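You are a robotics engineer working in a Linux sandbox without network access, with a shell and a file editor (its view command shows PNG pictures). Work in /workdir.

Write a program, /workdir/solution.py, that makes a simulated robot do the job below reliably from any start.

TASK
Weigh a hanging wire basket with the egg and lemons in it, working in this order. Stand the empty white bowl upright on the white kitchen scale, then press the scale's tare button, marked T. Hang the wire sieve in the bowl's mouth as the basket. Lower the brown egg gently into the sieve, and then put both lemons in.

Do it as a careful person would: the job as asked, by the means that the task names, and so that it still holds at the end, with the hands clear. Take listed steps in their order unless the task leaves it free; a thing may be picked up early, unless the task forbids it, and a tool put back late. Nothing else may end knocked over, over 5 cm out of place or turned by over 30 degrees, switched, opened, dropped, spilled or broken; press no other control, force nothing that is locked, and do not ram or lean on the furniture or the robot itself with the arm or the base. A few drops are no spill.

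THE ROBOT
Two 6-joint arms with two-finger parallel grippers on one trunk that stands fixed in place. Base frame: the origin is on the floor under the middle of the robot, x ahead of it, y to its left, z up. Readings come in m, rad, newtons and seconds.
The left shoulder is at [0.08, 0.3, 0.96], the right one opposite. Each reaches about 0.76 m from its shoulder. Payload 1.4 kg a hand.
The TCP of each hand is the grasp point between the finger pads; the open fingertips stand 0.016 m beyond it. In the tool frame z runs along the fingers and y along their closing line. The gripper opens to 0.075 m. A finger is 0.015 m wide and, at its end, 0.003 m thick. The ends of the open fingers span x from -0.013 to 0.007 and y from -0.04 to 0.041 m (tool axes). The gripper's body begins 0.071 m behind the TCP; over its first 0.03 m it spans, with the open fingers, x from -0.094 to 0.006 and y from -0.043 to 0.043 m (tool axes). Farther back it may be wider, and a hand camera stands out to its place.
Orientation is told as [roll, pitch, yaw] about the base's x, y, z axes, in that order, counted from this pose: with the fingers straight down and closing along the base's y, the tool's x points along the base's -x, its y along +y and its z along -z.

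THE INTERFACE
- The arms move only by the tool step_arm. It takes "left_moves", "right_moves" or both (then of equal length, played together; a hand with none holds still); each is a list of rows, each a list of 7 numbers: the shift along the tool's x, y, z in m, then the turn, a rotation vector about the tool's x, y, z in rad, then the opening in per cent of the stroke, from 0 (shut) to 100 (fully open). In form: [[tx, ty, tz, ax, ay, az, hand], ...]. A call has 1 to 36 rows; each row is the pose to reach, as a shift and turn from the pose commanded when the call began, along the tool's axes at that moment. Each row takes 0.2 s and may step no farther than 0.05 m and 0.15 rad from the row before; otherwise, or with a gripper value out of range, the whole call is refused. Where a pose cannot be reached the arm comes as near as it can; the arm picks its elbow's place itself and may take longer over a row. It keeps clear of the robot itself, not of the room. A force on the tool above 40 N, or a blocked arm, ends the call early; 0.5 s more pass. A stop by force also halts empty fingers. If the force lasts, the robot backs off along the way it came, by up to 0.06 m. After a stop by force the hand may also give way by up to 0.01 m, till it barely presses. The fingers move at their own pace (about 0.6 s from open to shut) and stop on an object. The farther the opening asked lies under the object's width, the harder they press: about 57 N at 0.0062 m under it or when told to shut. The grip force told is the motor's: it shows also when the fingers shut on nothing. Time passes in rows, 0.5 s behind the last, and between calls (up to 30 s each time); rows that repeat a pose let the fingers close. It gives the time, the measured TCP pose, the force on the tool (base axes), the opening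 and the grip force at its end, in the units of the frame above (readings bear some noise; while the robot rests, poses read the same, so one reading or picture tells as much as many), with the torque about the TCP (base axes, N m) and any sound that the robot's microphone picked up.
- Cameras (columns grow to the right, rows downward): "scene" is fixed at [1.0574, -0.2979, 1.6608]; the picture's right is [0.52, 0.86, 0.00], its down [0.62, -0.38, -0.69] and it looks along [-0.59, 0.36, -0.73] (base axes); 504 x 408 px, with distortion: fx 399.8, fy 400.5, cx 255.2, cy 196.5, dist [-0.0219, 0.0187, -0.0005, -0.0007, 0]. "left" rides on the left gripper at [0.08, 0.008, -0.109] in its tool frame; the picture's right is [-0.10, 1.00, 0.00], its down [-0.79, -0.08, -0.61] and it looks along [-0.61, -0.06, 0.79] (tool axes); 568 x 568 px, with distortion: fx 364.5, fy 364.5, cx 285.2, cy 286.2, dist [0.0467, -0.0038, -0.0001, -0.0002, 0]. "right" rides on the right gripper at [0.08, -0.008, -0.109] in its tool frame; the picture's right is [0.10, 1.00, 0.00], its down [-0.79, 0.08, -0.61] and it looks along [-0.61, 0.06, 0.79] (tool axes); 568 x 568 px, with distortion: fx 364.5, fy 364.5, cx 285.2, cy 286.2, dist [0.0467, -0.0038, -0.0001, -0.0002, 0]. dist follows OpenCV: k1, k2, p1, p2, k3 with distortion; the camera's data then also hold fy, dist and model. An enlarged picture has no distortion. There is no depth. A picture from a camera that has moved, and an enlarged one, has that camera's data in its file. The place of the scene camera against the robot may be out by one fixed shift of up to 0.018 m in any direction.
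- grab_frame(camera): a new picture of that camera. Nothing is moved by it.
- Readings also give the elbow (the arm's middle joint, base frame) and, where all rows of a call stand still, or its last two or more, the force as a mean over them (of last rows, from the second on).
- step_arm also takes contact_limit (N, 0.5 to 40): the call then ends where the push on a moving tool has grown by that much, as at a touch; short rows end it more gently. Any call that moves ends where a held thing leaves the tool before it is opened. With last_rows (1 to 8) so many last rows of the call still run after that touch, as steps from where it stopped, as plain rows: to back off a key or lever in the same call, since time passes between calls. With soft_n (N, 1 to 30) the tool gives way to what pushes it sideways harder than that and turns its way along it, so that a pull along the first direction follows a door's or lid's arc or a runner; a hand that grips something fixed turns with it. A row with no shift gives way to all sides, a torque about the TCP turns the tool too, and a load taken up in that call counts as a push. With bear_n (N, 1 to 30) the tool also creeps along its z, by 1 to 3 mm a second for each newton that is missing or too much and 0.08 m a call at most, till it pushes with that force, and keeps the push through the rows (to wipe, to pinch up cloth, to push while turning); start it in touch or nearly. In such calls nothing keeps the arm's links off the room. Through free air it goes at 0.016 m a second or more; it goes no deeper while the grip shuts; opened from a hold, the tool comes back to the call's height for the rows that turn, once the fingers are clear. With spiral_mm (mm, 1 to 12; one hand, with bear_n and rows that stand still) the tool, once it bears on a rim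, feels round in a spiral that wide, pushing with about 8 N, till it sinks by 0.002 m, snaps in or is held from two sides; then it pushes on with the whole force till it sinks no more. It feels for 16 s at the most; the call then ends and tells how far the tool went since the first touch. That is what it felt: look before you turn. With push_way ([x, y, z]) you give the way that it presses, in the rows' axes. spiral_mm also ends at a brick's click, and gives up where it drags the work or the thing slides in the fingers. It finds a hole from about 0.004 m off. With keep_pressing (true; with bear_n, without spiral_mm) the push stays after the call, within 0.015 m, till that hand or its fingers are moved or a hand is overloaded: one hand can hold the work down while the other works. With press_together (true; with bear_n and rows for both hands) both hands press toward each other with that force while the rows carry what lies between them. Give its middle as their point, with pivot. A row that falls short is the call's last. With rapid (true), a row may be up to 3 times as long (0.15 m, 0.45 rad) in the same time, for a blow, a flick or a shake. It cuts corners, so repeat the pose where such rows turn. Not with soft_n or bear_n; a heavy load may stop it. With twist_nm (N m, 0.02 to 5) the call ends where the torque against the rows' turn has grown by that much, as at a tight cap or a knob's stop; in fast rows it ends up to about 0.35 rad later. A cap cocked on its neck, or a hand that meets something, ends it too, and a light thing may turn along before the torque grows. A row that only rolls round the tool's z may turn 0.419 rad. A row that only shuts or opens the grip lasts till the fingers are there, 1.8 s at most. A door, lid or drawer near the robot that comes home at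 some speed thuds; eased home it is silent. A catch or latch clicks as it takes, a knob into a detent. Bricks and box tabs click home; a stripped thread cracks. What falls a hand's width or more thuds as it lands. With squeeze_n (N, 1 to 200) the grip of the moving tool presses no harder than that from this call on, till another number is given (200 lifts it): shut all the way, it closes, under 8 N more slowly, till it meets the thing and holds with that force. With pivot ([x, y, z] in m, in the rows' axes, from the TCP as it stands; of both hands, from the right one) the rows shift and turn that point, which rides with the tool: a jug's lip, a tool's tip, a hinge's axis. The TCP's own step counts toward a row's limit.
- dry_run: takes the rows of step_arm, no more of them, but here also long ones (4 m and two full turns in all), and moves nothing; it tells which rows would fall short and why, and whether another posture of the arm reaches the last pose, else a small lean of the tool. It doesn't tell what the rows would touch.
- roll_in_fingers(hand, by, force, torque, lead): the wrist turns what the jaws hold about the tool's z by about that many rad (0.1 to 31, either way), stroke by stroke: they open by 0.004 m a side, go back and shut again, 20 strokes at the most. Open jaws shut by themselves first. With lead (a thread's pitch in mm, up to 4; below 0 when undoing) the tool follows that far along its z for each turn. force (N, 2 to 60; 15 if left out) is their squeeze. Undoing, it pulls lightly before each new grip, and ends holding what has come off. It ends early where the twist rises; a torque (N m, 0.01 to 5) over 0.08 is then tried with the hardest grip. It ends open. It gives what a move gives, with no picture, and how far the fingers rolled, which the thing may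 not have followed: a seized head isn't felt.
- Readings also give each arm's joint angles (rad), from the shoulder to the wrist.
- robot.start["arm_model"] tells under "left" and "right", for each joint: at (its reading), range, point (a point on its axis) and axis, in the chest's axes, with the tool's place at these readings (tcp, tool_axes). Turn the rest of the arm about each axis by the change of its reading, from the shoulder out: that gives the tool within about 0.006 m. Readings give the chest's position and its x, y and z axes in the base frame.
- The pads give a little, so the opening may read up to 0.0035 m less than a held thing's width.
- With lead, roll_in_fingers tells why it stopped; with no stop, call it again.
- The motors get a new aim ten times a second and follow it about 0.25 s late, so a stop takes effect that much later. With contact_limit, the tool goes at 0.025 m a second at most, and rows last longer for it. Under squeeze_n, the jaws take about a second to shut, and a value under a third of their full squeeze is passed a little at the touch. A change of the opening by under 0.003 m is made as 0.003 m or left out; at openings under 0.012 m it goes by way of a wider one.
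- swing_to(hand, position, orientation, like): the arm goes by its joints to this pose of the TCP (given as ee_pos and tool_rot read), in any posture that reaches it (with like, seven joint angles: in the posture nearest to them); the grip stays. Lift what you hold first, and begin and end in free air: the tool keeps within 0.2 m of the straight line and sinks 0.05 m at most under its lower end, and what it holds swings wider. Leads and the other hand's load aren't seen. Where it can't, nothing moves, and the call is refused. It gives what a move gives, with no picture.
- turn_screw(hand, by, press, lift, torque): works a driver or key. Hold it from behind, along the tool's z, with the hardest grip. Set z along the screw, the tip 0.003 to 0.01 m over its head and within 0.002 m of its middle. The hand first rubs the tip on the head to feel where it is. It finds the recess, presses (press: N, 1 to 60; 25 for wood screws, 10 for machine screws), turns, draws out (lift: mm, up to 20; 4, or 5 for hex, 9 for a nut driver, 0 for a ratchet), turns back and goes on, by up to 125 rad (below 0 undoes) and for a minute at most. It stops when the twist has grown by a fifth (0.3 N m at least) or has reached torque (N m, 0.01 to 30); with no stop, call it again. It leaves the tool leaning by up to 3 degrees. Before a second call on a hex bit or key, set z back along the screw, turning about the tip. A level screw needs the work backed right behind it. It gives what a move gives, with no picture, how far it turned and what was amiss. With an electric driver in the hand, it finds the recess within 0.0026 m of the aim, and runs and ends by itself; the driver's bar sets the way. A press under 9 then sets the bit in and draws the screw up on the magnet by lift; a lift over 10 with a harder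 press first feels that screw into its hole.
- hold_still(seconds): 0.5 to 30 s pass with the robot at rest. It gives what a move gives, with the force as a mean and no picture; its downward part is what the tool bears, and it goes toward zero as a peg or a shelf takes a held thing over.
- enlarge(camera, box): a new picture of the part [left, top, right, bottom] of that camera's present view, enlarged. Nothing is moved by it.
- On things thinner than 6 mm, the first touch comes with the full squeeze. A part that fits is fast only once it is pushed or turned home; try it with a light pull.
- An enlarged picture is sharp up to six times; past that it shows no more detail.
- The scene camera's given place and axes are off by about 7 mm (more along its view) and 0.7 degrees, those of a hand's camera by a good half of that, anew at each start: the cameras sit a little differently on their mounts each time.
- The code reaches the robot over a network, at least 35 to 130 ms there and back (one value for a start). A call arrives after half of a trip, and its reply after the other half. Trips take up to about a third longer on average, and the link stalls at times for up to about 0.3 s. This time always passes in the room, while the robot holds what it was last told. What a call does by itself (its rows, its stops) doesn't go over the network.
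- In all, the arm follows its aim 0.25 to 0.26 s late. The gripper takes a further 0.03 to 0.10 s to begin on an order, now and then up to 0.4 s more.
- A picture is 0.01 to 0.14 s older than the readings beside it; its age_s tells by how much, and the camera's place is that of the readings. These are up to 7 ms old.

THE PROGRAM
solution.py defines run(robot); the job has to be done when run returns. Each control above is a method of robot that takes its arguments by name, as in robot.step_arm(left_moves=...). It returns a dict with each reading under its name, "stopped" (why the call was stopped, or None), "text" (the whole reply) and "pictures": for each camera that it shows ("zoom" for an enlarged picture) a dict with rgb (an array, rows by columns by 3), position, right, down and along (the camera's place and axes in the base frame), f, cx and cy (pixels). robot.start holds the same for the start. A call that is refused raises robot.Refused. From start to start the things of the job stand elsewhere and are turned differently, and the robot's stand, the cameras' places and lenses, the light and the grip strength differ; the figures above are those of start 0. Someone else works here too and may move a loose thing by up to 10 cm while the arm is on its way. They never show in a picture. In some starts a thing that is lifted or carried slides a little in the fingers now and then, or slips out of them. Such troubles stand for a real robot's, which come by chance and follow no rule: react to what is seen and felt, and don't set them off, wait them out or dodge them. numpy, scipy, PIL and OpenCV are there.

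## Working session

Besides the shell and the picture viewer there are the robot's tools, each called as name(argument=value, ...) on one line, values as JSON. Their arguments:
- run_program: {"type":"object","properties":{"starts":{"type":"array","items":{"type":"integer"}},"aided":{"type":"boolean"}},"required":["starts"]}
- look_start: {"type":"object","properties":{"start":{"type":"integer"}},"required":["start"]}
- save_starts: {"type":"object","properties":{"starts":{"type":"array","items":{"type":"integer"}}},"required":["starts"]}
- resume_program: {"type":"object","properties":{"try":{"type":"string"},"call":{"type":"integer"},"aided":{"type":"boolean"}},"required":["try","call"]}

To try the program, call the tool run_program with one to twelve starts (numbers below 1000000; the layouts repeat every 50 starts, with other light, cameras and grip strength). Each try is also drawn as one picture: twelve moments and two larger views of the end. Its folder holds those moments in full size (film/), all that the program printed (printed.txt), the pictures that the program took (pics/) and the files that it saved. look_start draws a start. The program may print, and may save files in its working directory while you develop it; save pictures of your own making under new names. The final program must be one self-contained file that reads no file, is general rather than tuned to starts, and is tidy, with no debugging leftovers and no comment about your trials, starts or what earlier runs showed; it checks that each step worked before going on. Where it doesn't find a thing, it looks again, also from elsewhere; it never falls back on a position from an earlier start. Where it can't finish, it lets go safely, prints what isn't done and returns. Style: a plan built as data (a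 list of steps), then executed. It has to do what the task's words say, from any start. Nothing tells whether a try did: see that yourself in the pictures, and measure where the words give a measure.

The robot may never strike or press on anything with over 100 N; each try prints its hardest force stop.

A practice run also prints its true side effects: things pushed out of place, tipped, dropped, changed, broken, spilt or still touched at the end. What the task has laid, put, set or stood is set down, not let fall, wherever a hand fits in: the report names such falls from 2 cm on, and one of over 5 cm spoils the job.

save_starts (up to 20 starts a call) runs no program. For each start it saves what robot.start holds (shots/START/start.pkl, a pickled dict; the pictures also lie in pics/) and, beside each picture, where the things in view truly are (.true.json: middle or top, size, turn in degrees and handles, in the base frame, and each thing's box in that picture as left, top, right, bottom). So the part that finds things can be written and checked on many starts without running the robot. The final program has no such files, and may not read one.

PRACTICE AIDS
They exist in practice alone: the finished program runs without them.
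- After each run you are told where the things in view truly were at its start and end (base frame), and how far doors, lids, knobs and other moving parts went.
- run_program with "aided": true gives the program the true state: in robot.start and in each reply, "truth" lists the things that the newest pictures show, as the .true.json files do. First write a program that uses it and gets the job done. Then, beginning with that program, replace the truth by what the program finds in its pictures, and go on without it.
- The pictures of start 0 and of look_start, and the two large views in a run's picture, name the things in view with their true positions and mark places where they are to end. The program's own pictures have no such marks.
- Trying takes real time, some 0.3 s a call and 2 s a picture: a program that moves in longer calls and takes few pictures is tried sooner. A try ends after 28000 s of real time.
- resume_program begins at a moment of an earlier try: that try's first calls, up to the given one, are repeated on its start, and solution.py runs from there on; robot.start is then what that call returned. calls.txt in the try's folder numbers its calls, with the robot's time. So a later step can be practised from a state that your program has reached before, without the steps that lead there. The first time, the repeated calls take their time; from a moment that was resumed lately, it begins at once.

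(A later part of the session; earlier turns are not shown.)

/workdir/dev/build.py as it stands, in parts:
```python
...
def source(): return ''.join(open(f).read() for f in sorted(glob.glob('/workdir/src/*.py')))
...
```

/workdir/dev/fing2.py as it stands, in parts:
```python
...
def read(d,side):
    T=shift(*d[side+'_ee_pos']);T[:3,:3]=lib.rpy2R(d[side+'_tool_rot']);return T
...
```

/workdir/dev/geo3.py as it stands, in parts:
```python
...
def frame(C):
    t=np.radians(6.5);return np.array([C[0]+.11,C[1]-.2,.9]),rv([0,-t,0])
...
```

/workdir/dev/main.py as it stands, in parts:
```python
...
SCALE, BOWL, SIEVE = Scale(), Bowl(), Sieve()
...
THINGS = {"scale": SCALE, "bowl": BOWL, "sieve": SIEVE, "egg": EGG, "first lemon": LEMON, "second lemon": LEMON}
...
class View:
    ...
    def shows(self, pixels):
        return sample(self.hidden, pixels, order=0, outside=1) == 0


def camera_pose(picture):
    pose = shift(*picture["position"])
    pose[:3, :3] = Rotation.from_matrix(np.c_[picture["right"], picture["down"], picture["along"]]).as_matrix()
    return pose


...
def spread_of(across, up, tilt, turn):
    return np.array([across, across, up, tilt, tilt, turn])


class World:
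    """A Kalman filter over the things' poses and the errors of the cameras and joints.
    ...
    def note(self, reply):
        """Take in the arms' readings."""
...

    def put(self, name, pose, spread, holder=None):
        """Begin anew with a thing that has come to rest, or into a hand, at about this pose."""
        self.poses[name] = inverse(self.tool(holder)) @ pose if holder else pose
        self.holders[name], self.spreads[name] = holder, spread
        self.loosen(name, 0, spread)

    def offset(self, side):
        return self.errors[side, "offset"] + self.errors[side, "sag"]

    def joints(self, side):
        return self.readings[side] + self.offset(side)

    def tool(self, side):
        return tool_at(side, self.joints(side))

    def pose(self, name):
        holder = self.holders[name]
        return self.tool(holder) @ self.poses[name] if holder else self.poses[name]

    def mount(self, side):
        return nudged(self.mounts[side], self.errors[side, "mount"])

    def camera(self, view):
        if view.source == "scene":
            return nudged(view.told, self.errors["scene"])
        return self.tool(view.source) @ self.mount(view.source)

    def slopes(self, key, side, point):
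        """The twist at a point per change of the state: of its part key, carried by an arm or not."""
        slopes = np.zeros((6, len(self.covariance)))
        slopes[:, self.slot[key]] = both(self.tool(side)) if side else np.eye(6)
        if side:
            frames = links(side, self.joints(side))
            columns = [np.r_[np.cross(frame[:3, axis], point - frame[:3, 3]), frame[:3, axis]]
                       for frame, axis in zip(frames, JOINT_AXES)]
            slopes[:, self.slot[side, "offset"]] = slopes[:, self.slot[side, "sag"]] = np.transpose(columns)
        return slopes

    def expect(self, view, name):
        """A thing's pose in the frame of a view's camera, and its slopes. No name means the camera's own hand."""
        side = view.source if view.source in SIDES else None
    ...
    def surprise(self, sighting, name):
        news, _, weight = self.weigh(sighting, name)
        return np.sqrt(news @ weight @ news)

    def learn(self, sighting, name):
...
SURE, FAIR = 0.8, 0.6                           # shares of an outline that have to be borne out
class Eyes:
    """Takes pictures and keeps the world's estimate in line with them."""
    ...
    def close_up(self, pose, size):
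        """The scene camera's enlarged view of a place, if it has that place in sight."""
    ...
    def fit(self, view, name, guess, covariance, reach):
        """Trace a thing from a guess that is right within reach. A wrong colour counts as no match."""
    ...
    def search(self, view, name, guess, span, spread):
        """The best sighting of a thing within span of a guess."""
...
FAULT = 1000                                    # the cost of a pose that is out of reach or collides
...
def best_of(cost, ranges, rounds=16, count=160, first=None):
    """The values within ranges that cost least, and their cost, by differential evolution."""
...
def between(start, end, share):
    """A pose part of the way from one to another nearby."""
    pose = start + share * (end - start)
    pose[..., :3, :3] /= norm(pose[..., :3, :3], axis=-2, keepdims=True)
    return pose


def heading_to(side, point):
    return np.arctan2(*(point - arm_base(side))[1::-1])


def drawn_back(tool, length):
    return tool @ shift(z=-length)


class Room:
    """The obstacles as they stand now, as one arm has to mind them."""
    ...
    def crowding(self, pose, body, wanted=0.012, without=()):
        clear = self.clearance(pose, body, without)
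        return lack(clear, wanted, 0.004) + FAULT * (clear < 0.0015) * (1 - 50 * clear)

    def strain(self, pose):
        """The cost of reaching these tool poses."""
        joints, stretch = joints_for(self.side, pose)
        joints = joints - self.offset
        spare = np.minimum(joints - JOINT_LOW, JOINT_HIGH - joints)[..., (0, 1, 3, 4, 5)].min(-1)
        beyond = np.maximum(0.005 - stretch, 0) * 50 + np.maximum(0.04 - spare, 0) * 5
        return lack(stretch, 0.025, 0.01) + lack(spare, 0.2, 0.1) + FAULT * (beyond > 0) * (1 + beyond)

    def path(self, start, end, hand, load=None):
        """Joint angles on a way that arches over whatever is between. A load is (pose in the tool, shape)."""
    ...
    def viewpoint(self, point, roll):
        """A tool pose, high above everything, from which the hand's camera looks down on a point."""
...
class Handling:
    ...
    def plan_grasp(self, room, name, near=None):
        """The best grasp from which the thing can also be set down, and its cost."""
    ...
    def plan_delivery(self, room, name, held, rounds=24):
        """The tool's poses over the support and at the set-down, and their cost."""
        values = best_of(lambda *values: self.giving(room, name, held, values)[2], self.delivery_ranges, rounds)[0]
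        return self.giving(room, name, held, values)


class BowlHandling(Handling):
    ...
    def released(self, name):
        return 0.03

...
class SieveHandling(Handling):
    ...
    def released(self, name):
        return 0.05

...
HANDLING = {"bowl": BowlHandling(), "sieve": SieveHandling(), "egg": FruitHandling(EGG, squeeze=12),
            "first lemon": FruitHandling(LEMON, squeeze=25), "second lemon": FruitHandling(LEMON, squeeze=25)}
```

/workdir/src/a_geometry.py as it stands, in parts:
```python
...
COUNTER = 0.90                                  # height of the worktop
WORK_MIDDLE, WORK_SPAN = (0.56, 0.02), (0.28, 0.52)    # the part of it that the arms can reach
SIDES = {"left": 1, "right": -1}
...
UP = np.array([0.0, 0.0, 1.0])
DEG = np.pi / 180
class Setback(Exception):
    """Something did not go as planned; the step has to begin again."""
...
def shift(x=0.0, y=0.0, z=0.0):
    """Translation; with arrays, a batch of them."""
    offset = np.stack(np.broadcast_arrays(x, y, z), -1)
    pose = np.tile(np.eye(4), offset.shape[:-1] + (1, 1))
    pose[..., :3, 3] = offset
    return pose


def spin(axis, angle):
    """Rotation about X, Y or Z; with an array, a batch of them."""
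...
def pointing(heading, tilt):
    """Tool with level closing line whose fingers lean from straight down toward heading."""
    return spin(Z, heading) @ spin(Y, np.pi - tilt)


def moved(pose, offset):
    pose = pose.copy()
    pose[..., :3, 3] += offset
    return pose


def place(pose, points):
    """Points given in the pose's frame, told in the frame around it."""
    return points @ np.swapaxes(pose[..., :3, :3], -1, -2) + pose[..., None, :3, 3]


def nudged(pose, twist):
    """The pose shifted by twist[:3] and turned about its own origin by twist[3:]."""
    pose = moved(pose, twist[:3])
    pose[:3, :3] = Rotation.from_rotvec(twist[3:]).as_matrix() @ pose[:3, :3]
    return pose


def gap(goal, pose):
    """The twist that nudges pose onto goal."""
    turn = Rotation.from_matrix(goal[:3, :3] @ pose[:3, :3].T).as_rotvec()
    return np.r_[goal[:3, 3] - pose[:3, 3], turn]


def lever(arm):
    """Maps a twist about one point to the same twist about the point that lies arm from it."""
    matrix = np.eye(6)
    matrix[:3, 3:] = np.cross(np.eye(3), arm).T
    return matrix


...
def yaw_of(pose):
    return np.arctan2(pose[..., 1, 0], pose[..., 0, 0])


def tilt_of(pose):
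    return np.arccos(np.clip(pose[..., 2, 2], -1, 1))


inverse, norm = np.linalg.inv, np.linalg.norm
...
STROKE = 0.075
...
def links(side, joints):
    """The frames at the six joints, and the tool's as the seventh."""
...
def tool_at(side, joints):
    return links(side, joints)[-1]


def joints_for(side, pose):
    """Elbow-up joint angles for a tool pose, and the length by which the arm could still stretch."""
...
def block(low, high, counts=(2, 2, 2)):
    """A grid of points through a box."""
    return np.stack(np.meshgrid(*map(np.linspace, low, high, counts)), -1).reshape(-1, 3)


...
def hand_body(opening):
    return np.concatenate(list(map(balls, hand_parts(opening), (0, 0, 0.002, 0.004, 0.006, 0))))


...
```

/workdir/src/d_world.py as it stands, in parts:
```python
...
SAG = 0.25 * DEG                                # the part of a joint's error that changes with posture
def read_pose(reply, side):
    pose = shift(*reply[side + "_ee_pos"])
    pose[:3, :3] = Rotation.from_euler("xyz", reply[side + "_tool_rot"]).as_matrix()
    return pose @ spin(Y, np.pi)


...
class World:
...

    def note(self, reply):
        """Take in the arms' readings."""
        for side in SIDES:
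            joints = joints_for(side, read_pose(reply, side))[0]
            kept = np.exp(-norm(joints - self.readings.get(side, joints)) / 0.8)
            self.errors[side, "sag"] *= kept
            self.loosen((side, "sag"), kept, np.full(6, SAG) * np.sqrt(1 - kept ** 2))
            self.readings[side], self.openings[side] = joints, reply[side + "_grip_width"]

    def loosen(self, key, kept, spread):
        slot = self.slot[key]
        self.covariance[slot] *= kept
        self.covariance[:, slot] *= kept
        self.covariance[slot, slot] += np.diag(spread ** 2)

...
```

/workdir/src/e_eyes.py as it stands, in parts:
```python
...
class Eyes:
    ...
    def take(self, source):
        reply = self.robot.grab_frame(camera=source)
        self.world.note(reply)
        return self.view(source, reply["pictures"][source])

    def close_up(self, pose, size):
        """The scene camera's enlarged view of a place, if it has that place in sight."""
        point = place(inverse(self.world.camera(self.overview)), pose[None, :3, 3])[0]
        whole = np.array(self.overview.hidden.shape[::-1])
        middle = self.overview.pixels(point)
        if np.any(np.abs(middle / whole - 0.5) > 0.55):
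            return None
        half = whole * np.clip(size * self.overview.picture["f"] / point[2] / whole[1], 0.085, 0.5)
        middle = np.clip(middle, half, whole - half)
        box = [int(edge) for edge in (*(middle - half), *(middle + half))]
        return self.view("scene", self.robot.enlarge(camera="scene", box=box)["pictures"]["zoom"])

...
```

```bash
cd /workdir; python3 - <<'E'
p='/workdir/src/e_eyes.py';s=open(p).read()
s=s[:s.index("    def put(self, name, pose, spread, holder=None):")]+'''    def put(self, name, pose, spread, holder=None):
        self.world.put(name, pose, spread, holder)
        self.known_to_scene.discard(name)

    def accept(self, name, sighting):
        if sighting.view.source != "scene" or name not in self.known_to_scene:
            self.world.learn(sighting, name)
        if sighting.view.source == "scene":
            self.known_to_scene.add(name)

    def refit(self, view, name):
        """Trace a thing from where it is thought to be; None if too little of it shows."""
        doubt = self.world.doubt(view, name)
        play = self.play(view, np.minimum(self.world.spreads[name], spread_of(0.002, 0.002, 0.03, 0.03)))
        reach = 0.004 + min(1.5 * np.sqrt(doubt[0, 0] + doubt[1, 1]), 0.03 if view.source in SIDES else 0.008)
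        sighting = self.fit(view, name, self.world.pose(name), doubt + play, reach)
        return sighting if sighting.shown > 0.3 else None

    def glance(self, view, name):
        """Learn from a thing that happens to be in a view, if it is plainly where it was."""
        sighting = self.refit(view, name)
        if sighting and sighting.match > SURE and self.world.surprise(sighting, name) < 4:
            self.accept(name, sighting)

    def look(self, name, side=None):
        """Bring a thing up to date with the scene camera and a hand's camera. False if neither shows it."""
        world, shape = self.world, THINGS[name]
        spread, holder = world.spreads[name], world.holders[name]
        views = [self.close_up(moved(world.pose(name), shape.height * UP), shape.size * 1.15), side and self.take(side)]
        views = [view for view in views if view]
        best = max([sighting.match for sighting in (self.refit(view, name) for view in views) if sighting], default=0)
        if best < SURE and not holder:
            for view in [self.take("scene")] + [view for view in views if view.source == side]:
                other = self.search(view, name, world.pose(name), np.minimum(2 * spread[:2], 0.13), spread)
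                if other and other.match > max(best, FAIR) + 0.1:
                    self.put(name, other.guess, spread)
                    self.accept(name, other)
                    views, best = [view for view in views if view.source != other.view.source], other.match
                    break
        for view in views:
            sighting = self.refit(view, name)
            if sighting and sighting.match > max(FAIR, best - 0.3):
                if world.surprise(sighting, name) > 5:
                    self.put(name, world.pose(name), spread, holder)
                self.accept(name, sighting)
        return best > FAIR
'''
open(p,'w').write(s)
E
cat > src/g_arm.py <<'E'


# ---------------------------------------------------------------- moving

FREE, CARRYING, CLOSE = 0.04, 0.028, 0.012      # the longest step of a row


class Arm:
    """One arm. Each move is asked for as a step from where the arm has got to, so that its lag drops out."""

    def __init__(self, robot, world, side):
        self.robot, self.world, self.side = robot, world, side
        self.opening = STROKE
        self.parked = False

    @property
    def tool(self):
        return self.world.tool(self.side)

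    @property
    def load(self):
        """The name of what the hand holds."""
        return next((name for name, holder in self.world.holders.items() if holder == self.side), None)

    def play(self, steps, openings, **options):
        """One call of step_arm. Gives its reply."""
        rows = np.c_[steps[:, :3, 3], Rotation.from_matrix(steps[:, :3, :3]).as_rotvec(), 100 * openings / STROKE]
        reply = self.robot.step_arm(**{self.side + "_moves": rows.tolist()}, **options)
        self.world.note(reply)
        self.opening, self.parked = openings[-1], False
        if reply["stopped"] and "contact_limit" not in options:
            raise Setback(f"the {self.side} arm stopped: {reply['stopped']}")
        return reply

    def follow(self, way, pace, **options):
        """Go along a list of true joint angles, easing in and out."""
        way = way - self.world.offset(self.side)
        steps = np.diff(tool_at(self.side, way), axis=0)
        lengths = np.maximum(norm(steps[:, :3, 3], axis=1) / pace, norm(steps[:, :3, :3], axis=(1, 2)) / 0.19)
        run = np.r_[0, np.cumsum(lengths + 1e-9)]
        count = int(1.35 * run[-1]) + 1
        share = np.arange(count + 1) / count
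        marks = run[-1] * (share - 0.33 * np.sin(2 * np.pi * share) / (2 * np.pi))
        tools = tool_at(self.side, np.transpose([np.interp(marks, run, column) for column in way.T]))
        for first in range(0, count, 36):
            steps = inverse(tools[first]) @ tools[first + 1:first + 37]
            reply = self.play(steps, np.full(len(steps), self.opening), **options)
        return reply

    def slide(self, goal, pace=CLOSE, **options):
        """Go straight to a pose."""
        start = self.tool
        line = np.array([nudged(start, share * gap(goal, start)) for share in np.linspace(0, 1, 9)])
        return self.follow(joints_for(self.side, line)[0], pace, **options)

    def settle(self, goal, tolerance=0.0015, tries=4):
        """Go straight to a pose, and on until the readings agree with it."""
        for _ in range(tries):
            miss = gap(goal, self.tool)
            if norm(miss[:3]) < tolerance and norm(miss[3:]) < 10 * tolerance:
                break
            self.slide(goal)

    def travel(self, goal):
        """Go to a pose by a way that is clear of everything."""
        load = self.load and (self.world.poses[self.load], THINGS[self.load])
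        way = Room(self.world, self.side).path(self.world.joints(self.side), joints_for(self.side, goal)[0],
                                               hand_body(self.world.openings[self.side]), load)
        self.follow(way, CARRYING if load else FREE)

    def set_fingers(self, opening, rows=3, **options):
        openings = np.r_[np.linspace(self.opening, opening, rows + 1)[1:], opening]
        return self.play(np.tile(np.eye(4), (rows + 1, 1, 1)), openings, **options)

    def rise(self, height):
        """Lift the hand until no part of it is below a height, drawing it in where it could not reach."""
        goal = moved(self.tool, UP * max(height - place(self.tool, hand_body(STROKE)[:, :3])[:, 2].min(), 0))
        inward = -0.005 * spin(Z, heading_to(self.side, goal[:3, 3]))[:3, 0]
        for _ in range(20):
            if joints_for(self.side, goal)[1] < 0.012:
                goal = moved(goal, inward)
        self.slide(goal, CARRYING)

    def park(self, eye, swings=(20, 45, 70, 95)):
        """Fold the arm up at the side, at the swing where it hides least of the worktop from an eye."""
        if self.parked:
            return
        middle, span = np.r_[WORK_MIDDLE, COUNTER], np.r_[WORK_SPAN, 0] * 0.8
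        sights = eye + np.linspace(0, 1, 25)[:, None, None] * (block(middle - span, middle + span, (6, 9, 1)) - eye)

        def posture(swing):
            return np.array([swing * DEG * SIDES[self.side], -0.45, 1.55, 1.4, 0, 0])

        def hidden(swing):
            spots = np.array([frame[:3, 3] for frame in links(self.side, posture(swing))[1:]])
            spots = np.r_[spots, (spots[1:] + spots[:-1]) / 2]
            return (norm(sights[:, :, None] - spots, axis=-1).min((0, 2)) < 0.09).sum() + swing / 30

        self.travel(tool_at(self.side, posture(min(swings, key=hidden))))
        self.parked = True
E
cat > src/h_job.py <<'E'


# ---------------------------------------------------------------- the job

IN_HAND = spread_of(0.005, 0.005, 5 * DEG, 5 * DEG)


def resting(name, support):
    """How well a thing's pose is known when all that is known is what it rests on."""
    shape = THINGS[name]
    if support == "bowl":
        return spread_of(0.02, 0.005, 6 * DEG, shape.turn)
    if support == "sieve":
        return spread_of(0.03, 0.015, 25 * DEG, shape.turn)
    return spread_of(0.1, shape.slack, shape.wobble, shape.turn)


class Job:
    """The robot's skills for this job."""

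    def __init__(self, robot):
        self.world = World(robot.start)
        self.eyes = Eyes(robot, self.world)
        self.arms = {side: Arm(robot, self.world, side) for side in SIDES}
        self.tared = False

    def park(self, but=None):
        for side, arm in self.arms.items():
            if side != but:
                arm.park(self.eyes.overview.told[:3, 3])

    def find(self, name):
        """Search for a thing on its support and on the whole worktop."""
        world, shape = self.world, THINGS[name]
        world.poses.pop(name, None)
        places = [(shift(*WORK_MIDDLE, COUNTER) @ shape.stance, WORK_SPAN, resting(name, None))]
        view = self.eyes.take("scene")
        for guess, span, spread in places:
            sighting = self.eyes.search(view, name, guess, span, spread)
            if sighting:
                self.eyes.put(name, sighting.guess, spread)
                self.eyes.accept(name, sighting)
                return
        raise Setback(f"the {name} is nowhere to be seen")

    def check(self, name, side=None):
        if not self.eyes.look(name, side):
            raise Setback(f"the {name} is not where it was")

    def survey(self):
        for arm in self.arms.values():
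            arm.rise(COUNTER + 0.1)
        self.park()
        for name in THINGS:
            self.find(name)
        for side, arm in self.arms.items():
            for roll in (0, -1.1, 1.1):
                arm.travel(Room(self.world, side).viewpoint(self.world.pose("scale")[:3, 3], roll))
                self.check("scale", side)
                view = self.eyes.take(side)
                for name in list(THINGS)[1:]:
                    self.eyes.glance(view, name)
            self.park()

    def take(self, name):
        """Pick a thing up. Gives the arm that holds it."""
        world, handling = self.world, HANDLING[name]
        self.check(name)
        plans = {side: handling.plan_grasp(Room(world, side), name) for side in SIDES}
        side = min(plans, key=lambda side: plans[side][1])
        arm, (grasp, price) = self.arms[side], plans[side]
        self.park(but=side)
        arm.set_fingers(handling.opening)
        for _ in range(3):
            if price > FAULT:
                raise Setback(f"no way to take the {name}")
            arm.travel(drawn_back(grasp, handling.hover))
            self.check(name, side)
            grasp, price = handling.plan_grasp(Room(world, side), name, near=grasp)
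            if price < FAULT and is_near(drawn_back(grasp, handling.hover), arm.tool, 0.025, 20 * DEG):
                break
        hold = inverse(world.pose(name)) @ grasp
        arm.slide(drawn_back(grasp, handling.hover))
        arm.slide(drawn_back(grasp, 0.035))
        self.check(name, side)
        arm.settle(drawn_back(world.pose(name) @ hold, 0.012), tries=1)
        arm.settle(world.pose(name) @ hold)
        self.check(name, side)
        arm.set_fingers(0, rows=8, squeeze_n=handling.squeeze)
        if not handling.widths[0] < world.openings[side] < handling.widths[1]:
            raise Setback(f"the grip missed the {name}")
        self.eyes.put(name, world.pose(name), IN_HAND, side)
        arm.slide(moved(arm.tool, handling.rise * UP))
        self.eyes.look(name, side)
        return arm

    def put(self, name):
        world, handling = self.world, HANDLING[name]
        arm = self.take(name)
        side = arm.side
        over, down, price = handling.plan_delivery(Room(world, side), name, world.poses[name])
        arm.travel(over)
        self.eyes.look(handling.support, side)
        self.eyes.put(name, world.pose(name), IN_HAND, side)
        self.eyes.look(name, side)
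        over, down, price = handling.plan_delivery(Room(world, side), name, world.poses[name])
        arm.settle(over, 0.004)
        arm.settle(between(over, down, 0.75), tries=1)
        arm.settle(down)
        self.eyes.look(name, side)
        arm.opening = world.openings[side]
        arm.set_fingers(handling.released(name), rows=6)
        self.eyes.put(name, world.pose(name), resting(name, handling.support))
        arm.slide(drawn_back(arm.tool, 0.06) if handling.keeps_stance else over)
        self.check(name, side)
        self.park()
        self.check(name)

    def tare(self):
        world = self.world
        self.check("scale")
        plans = {side: plan_press(Room(world, side)) for side in SIDES}
        side = min(plans, key=lambda side: plans[side][1])
        arm = self.arms[side]
        self.park(but=side)
        hold = inverse(world.pose("scale")) @ plans[side][0]
        arm.travel(drawn_back(plans[side][0], 0.07))
        self.check("scale", side)
        arm.set_fingers(0, squeeze_n=20)
        arm.settle(moved(world.pose("scale") @ hold, 0.02 * UP), 0.003)
        self.check("scale", side)
        arm.settle(moved(world.pose("scale") @ hold, 0.006 * UP), 0.001)
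        for k in range(7):
            arm.slide(moved(arm.tool, -0.003 * UP))
            self.eyes.take(side)
        arm.slide(moved(world.pose("scale") @ hold, 0.02 * UP))
        arm.slide(drawn_back(plans[side][0], 0.07))
        arm.set_fingers(STROKE)
        self.check("scale", side)


Step = namedtuple("Step", "words action things")

PLAN = [
    Step("find the things", Job.survey, ()),
    Step("stand the bowl on the scale", Job.put, ("bowl",)),
    Step("press the tare button", Job.tare, ()),
    Step("hang the sieve in the bowl", Job.put, ("sieve",)),
    Step("lower the egg into the sieve", Job.put, ("egg",)),
    Step("put the first lemon in", Job.put, ("first lemon",)),
    Step("put the second lemon in", Job.put, ("second lemon",)),
]


def run(robot):
    job = Job(robot)
    for step in PLAN:
        print(step.words)
        step.action(job, *step.things)
E
cat >> src/f_planner.py <<'E'


def plan_press(room):
    """The pose of the shut hand with its lowest corner on the tare button, and its cost."""
    button, hand = (room.poses["scale"] @ SCALE.button)[:3, 3], hand_body(0)

    def tool(turn, tilt):
        return shift(*button) @ pointing(heading_to(room.side, button) + turn, tilt) @ shift(-0.005, 0, -0.016)

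    def cost(turn, tilt):
        pose = tool(turn, tilt)
        return (room.strain(moved(pose, 0.02 * UP)) + room.strain(drawn_back(pose, 0.07)) + turn ** 2 + 3 * tilt ** 2
                + room.crowding(moved(pose, 0.012 * UP), hand) + room.crowding(pose, hand, without=["scale"])
                + room.crowding(drawn_back(pose, 0.07), hand_body(STROKE)))

    values, price = best_of(cost, [(-0.8, 0.8), (0.2, 1.0)], 8, 80)
    return tool(*values), price
E
python3 - <<'E'
p='/workdir/src/a_geometry.py';s=open(p).read()
s=s.replace('''def lever(arm):''','''def is_near(one, other, length, angle):
    twist = gap(one, other)
    return norm(twist[:3]) < length and norm(twist[3:]) < angle


def lever(arm):''')
open(p,'w').write(s)
E
cat > dev/hooks.py <<'E'


# ================================================================ dev hooks
import copy, pickle, sys, time, traceback
sys.path.insert(0, '/workdir/dev')
np.set_printoptions(suppress=True, linewidth=200, precision=1)
LOG = open('log.txt', 'w', buffering=1)
STATE = dict(truth={}, t=0, calls=0, shots=[], reply=None)
_print = print
def log(*a): _print(f"[{STATE['calls']:3d} {STATE['t']:5.1f}]", *a, file=LOG)
def print(*a): _print(*a); log('#####', *a)
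def true_of(things):
    T = {}; lem = []
    for t in things:
        n = t['name']
        if n == 'cereal bowl': T['bowl'] = np.array(t['centre']) - (0, 0, .034)
        if n == 'kitchen scale pan': T['scale'] = np.array(t['top']) - (.018, 0, .018)
        if n == 'sieve': T['sieve'] = np.array(t['centre'])
        if n == 'egg': T['egg'] = np.array(t['centre'])
        if n == 'lemon': lem.append(np.array(t['centre']))
    T['lemons'] = lem
    return T
def err(world, name):
    T = STATE['truth']
    if name not in world.poses: return 'unknown'
    P = world.pose(name); p = P[:3, 3]
    if name == 'sieve': p = (P @ shift(-.0625, 0, .0545))[:3, 3]
    t = min(T['lemons'], key=lambda l: norm(l - p)) if 'lemon' in name and T.get('lemons') else T.get(name)
    return f"at {P[:3,3]*1e3} yaw {np.degrees(yaw_of(P)):.0f} tilt {np.degrees(tilt_of(P)):.1f}" + ('' if t is None else f' err {(p-t)*1e3}')
class Spy:
    def __init__(s, r): s.r = r; s.start = r.start; s.Refused = r.Refused
    def __getattr__(s, k):
        f = getattr(s.r, k)
        def g(**kw):
            rep = f(**kw); STATE['calls'] += 1; STATE['t'] = rep.get('t', STATE['t'])
            if rep.get('truth'): STATE['truth'] = true_of(rep['truth']); STATE['raw'] = rep['truth']
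            odd = [(a, rep[a]) for a in rep if a not in ('stopped', 'text', 't', 'pictures', 'truth') and not a.startswith(('left_', 'right_', 'chest')) and 'allow a turn' not in a]
            if odd or rep.get('stopped'): log('   !!', rep.get('stopped'), odd)
            if k == 'step_arm': STATE['reply'] = rep
            return rep
        return g
def wrap(cls, name):
    def deco(h):
        f = getattr(cls, name); setattr(cls, name, lambda *a, **k: h(f, *a, **k))
    return deco
def force(side):
    r = STATE['reply']; return f"F {np.array(r[side+'_contact_force'])} w {r[side+'_grip_width']*1e3:.1f} g {r[side+'_finger_force']}"
@wrap(Arm, 'slide')
def _(f, s, goal, *a, **k):
    d = gap(goal, s.tool); r = f(s, goal, *a, **k); m = gap(s.tool, goal)
    log(f'  slide {s.side} by {d[:3]*1e3} {np.degrees(norm(d[3:])):.0f}deg -> off {m[:3]*1e3} {np.degrees(norm(m[3:])):.1f}', force(s.side)); return r
@wrap(Arm, 'travel')
def _(f, s, goal):
    f(s, goal); m = gap(s.tool, goal)
    log(f'  travel {s.side} to {goal[:3,3]*1e3} tilt {180-np.degrees(tilt_of(goal)):.0f} off {m[:3]*1e3} {np.degrees(norm(m[3:])):.1f}', force(s.side))
@wrap(Arm, 'set_fingers')
def _(f, s, o, *a, **k):
    t = s.tool; r = f(s, o, *a, **k); log(f'  fingers {s.side} {o*1e3:.0f}', force(s.side), 'moved', gap(s.tool, t)[:3]*1e3); return r
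@wrap(Eyes, 'view')
def _(f, s, source, picture):
    known = source in s.whites; v = f(s, source, picture)
    if known:
        v.number = STATE['calls']
        STATE['shots'].append(dict(call=STATE['calls'], source=source, picture=picture, whites=dict(s.whites), world=copy.deepcopy(s.world.__dict__), truth=STATE.get('raw'), fits=[]))
    return v
@wrap(Eyes, 'fit')
def _(f, s, view, name, *a):
    g = f(s, view, name, *a)
    for sh in STATE['shots'][::-1]:
        if sh['call'] == view.number: sh['fits'].append(dict(name=name, relative=g.relative, shown=g.shown, match=g.match)); break
    STATE.setdefault('fits', []).append(f"{view.source[0]}{view.number}:{g.shown:.2f}/{g.match:.2f}" + (f"/{s.world.surprise(g, name):.1f}" if name in s.world.poses else ''))
    return g
def fits():
    o = []
    for x in STATE.pop('fits', []):
        if x not in o: o.append(x)
    return ' '.join(o)
@wrap(Eyes, 'look')
def _(f, s, name, *a, **k):
    fits(); r = f(s, name, *a, **k); w = s.world
    held = f' held {w.poses[name][:3,3]*1e3} {np.degrees(Rotation.from_matrix(w.poses[name][:3,:3]).as_rotvec())}' if w.holders.get(name) else ''
    log(f'look {name} {r} [{fits()}]', err(w, name) + held); return r
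@wrap(Job, 'find')
def _(f, s, name, *a, **k):
    fits()
    try: return f(s, name, *a, **k)
    finally: log(f'find {name} [{fits()}]', err(s.world, name))
@wrap(Handling, 'plan_grasp')
def _(f, s, room, name, *a, **k):
    r = f(s, room, name, *a, **k); log(f'plan grasp {name} {room.side} {r[1]:.1f} tilt {180-np.degrees(tilt_of(r[0])):.0f}'); return r
@wrap(Handling, 'plan_delivery')
def _(f, s, room, name, held, *a, **k):
    r = f(s, room, name, held, *a, **k)
    if not a: log(f'plan delivery {name} {r[2]:.1f} tilt {180-np.degrees(tilt_of(r[1])):.0f} rel', ((r[1] @ held) - room.poses[s.support])[:3, 3] * 1e3)
    return r
_run = run
def run(robot):
    if robot.start.get('truth'): STATE['truth'] = true_of(robot.start['truth'])
    try: _run(Spy(robot))
    except Exception: log(traceback.format_exc()); _print(traceback.format_exc()[-600:])
    pickle.dump(STATE['shots'], open('shots.pkl', 'wb'))
E
cat > dev/mk.sh <<'E'
#!/bin/bash
cd /workdir; cat src/*.py > dev/main.py
if [ "$1" = final ]; then cp dev/main.py solution.py; else cat dev/main.py dev/hooks.py > solution.py; fi
python3 -m py_compile solution.py && wc -l solution.py
E
chmod +x dev/mk.sh; dev/mk.sh
```

```text
1460 solution.py
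```

run_program(starts=[0], aided=true)

```text
start 0: the program ran to its end; ended at 10 s after 5 calls; force stops 0; side effects: none; picture: runs/008_start0/film.png
truly, at the start (base frame, m): cereal bowl middle [0.58, 0.21, 0.934], turned -180.0 degrees; kitchen scale pan top [0.578, 0.01, 0.918], turned -90.0 degrees; kitchen scale tare button middle [0.474, -0.045, 0.919], slid to -0.0 (shut 0.0, open 0.002); sieve middle [0.6, -0.19, 0.946], turned -180.0 degrees; egg middle [0.42, -0.14, 0.92], turned -22.0 degrees; lemon middle [0.449, 0.17, 0.928]; lemon middle [0.506, 0.342, 0.929]; glass mixing bowl middle [0.5, -0.51, 0.959], turned -90.0 degrees; top baking unit drawer middle [0.584, -0.338, 0.771], slid to 0.0 (shut 0.0, open 0.475); second baking unit drawer middle [0.584, -0.338, 0.629], slid to 0.0 (shut 0.0, open 0.475); kitchen scale middle [0.56, 0.01, 0.909], turned -90.0 degrees; biscuit dough middle [0.7, 0.35, 0.912]; right baking cupboard door middle [0.386, 0.184, 0.506], turned to 0.0 degrees (shut 0.0, open 108.0); whisk middle [0.689, -0.502, 0.922], turned 62.0 degrees
truly, at the end (base frame, m): cereal bowl middle [0.58, 0.21, 0.934], turned -180.0 degrees; kitchen scale pan top [0.578, 0.01, 0.918], turned -90.0 degrees; kitchen scale tare button middle [0.474, -0.045, 0.919], slid to -0.0 (shut 0.0, open 0.002); sieve middle [0.6, -0.19, 0.946], turned -180.0 degrees; egg middle [0.42, -0.14, 0.92], turned -22.0 degrees; lemon middle [0.449, 0.17, 0.928]; lemon middle [0.506, 0.342, 0.929]; glass mixing bowl middle [0.5, -0.51, 0.959], turned -90.0 degrees; top baking unit drawer middle [0.584, -0.338, 0.771], slid to 0.0 (shut 0.0, open 0.475)
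truly, parts that move: kitchen scale tare button slides from 0 (shut) to 2 (open) mm: -0 at the start, -0 to -0 on the way, -0 at the end; top baking unit drawer slides from 0 (shut) to 475 (open) mm: 0 at the start, 0 to 0 on the way, 0 at the end; second baking unit drawer slides from 0 (shut) to 475 (open) mm: 0 at the start, 0 to 0 on the way, 0 at the end; right baking cupboard door turns from 0 (shut) to 108 (open) degrees: 0 at the start, 0 to 0 on the way, 0 at the end
find the things
  ~^^^^^^^^^^^^
  File "solution.py", line 1445, in _
    try: return f(s, name, *a, **k)
                ~^^^^^^^^^^^^^^^^^^
  File "solution.py", line 1237, in find
    view = self.eyes.take("scene")
  File "solution.py", line 703, in take
    self.world.note(reply)
    ~~~~~~~~~~~~~~~^^^^^^^
  File "solution.py", line 578, in note
    joints = joints_for(side, read_pose(reply, side))[0]
                              ~~~~~~~~~^^^^^^^^^^^^^
  File "solution.py", line 545, in read_pose
    pose = shift(*reply[side + "_ee_pos"])
                  ~~~~~^^^^^^^^^^^^^^^^^^
KeyError: 'left_ee_pos'
```

```bash
cd /workdir; python3 - <<'E'
p='/workdir/src/d_world.py';s=open(p).read()
old=s[s.index("    def note(self, reply):"):s.index("    def loosen(")]
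s=s.replace(old,'''    def note(self, reply):
        """Take in the arms' readings."""
        for side in SIDES:
            self.note_tool(side, read_pose(reply, side))
            self.openings[side] = reply[side + "_grip_width"]

    def note_tool(self, side, reading):
        joints = joints_for(side, reading)[0]
        kept = np.exp(-norm(joints - self.readings.get(side, joints)) / 0.8)
        self.errors[side, "sag"] *= kept
        self.loosen((side, "sag"), kept, np.full(6, SAG) * np.sqrt(1 - kept ** 2))
        self.readings[side] = joints

''')
open(p,'w').write(s)
p='/workdir/src/e_eyes.py';s=open(p).read()
old=s[s.index("        reply = self.robot.grab_frame"):s.index("    def close_up(")]
s=s.replace(old,'''        picture = self.robot.grab_frame(camera=source)["pictures"][source]
        if source in SIDES:
            self.world.note_tool(source, camera_pose(picture) @ inverse(self.world.mounts[source]))
        return self.view(source, picture)

''')
open(p,'w').write(s)
E
dev/mk.sh
```

```text
1465 solution.py
```

run_program(starts=[0], aided=true)

```text
start 0: the program ran to its end; ended at 157 s after 161 calls; force stops 0; side effects: none; picture: runs/009_start0/film.png
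truly, at the start (base frame, m): cereal bowl middle [0.58, 0.21, 0.934], turned -180.0 degrees; kitchen scale pan top [0.578, 0.01, 0.918], turned -90.0 degrees; kitchen scale tare button middle [0.474, -0.045, 0.919], slid to -0.0 (shut 0.0, open 0.002); sieve middle [0.6, -0.19, 0.946], turned -180.0 degrees; egg middle [0.42, -0.14, 0.92], turned -22.0 degrees; lemon middle [0.449, 0.17, 0.928]; lemon middle [0.506, 0.342, 0.929]; glass mixing bowl middle [0.5, -0.51, 0.959], turned -90.0 degrees; top baking unit drawer middle [0.584, -0.338, 0.771], slid to 0.0 (shut 0.0, open 0.475); second baking unit drawer middle [0.584, -0.338, 0.629], slid to 0.0 (shut 0.0, open 0.475); kitchen scale middle [0.56, 0.01, 0.909], turned -90.0 degrees; biscuit dough middle [0.7, 0.35, 0.912]; right baking cupboard door middle [0.386, 0.184, 0.506], turned to 0.0 degrees (shut 0.0, open 108.0); whisk middle [0.689, -0.502, 0.922], turned 62.0 degrees
truly, at the end (base frame, m): cereal bowl middle [0.58, 0.011, 0.952], turned 160.0 degrees; kitchen scale pan top [0.578, 0.01, 0.918], turned -90.0 degrees; kitchen scale tare button middle [0.474, -0.045, 0.919], slid to -0.0 (shut 0.0, open 0.002); sieve middle [0.539, -0.118, 0.939], turned 142.0 degrees; egg middle [0.42, -0.14, 0.92], turned -22.0 degrees; lemon middle [0.449, 0.17, 0.928]; lemon middle [0.506, 0.342, 0.929]; kitchen scale middle [0.56, 0.01, 0.909], turned -90.0 degrees; teaspoon middle [0.74, 0.15, 0.907], turned 2.0 degrees; pastry brush middle [0.75, 0.21, 0.906], turned -2.0 degrees
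truly, parts that move: kitchen scale tare button slides from 0 (shut) to 2 (open) mm: -0 at the start, -0 to 2 on the way, -0 at the end; top baking unit drawer slides from 0 (shut) to 475 (open) mm: 0 at the start, 0 to 0 on the way, 0 at the end; second baking unit drawer slides from 0 (shut) to 475 (open) mm: 0 at the start, 0 to 0 on the way, 0 at the end; right baking cupboard door turns from 0 (shut) to 108 (open) degrees: 0 at the start, 0 to 0 on the way, 0 at the end
find the things
stand the bowl on the scale
press the tare button
hang the sieve in the bowl
solution.py", line 1418, in _
    f(s, goal); m = gap(s.tool, goal)
    ~^^^^^^^^^
  File "solution.py", line 1174, in travel
    self.follow(way, CARRYING if load else FREE)
    ~~~~~~~~~~~^^^^^^^^^^^^^^^^^^^^^^^^^^^^^^^^^
  File "solution.py", line 1152, in follow
    reply = self.play(steps, np.full(len(steps), self.opening), **options)
  File "solution.py", line 1137, in play
    raise Setback(f"the {self.side} arm stopped: {reply['stopped']}")
<run_path>.Setback: the right arm stopped: stopped in row 8 (right hand): the held thing left the tool; the commanded pose is now the measured one
```

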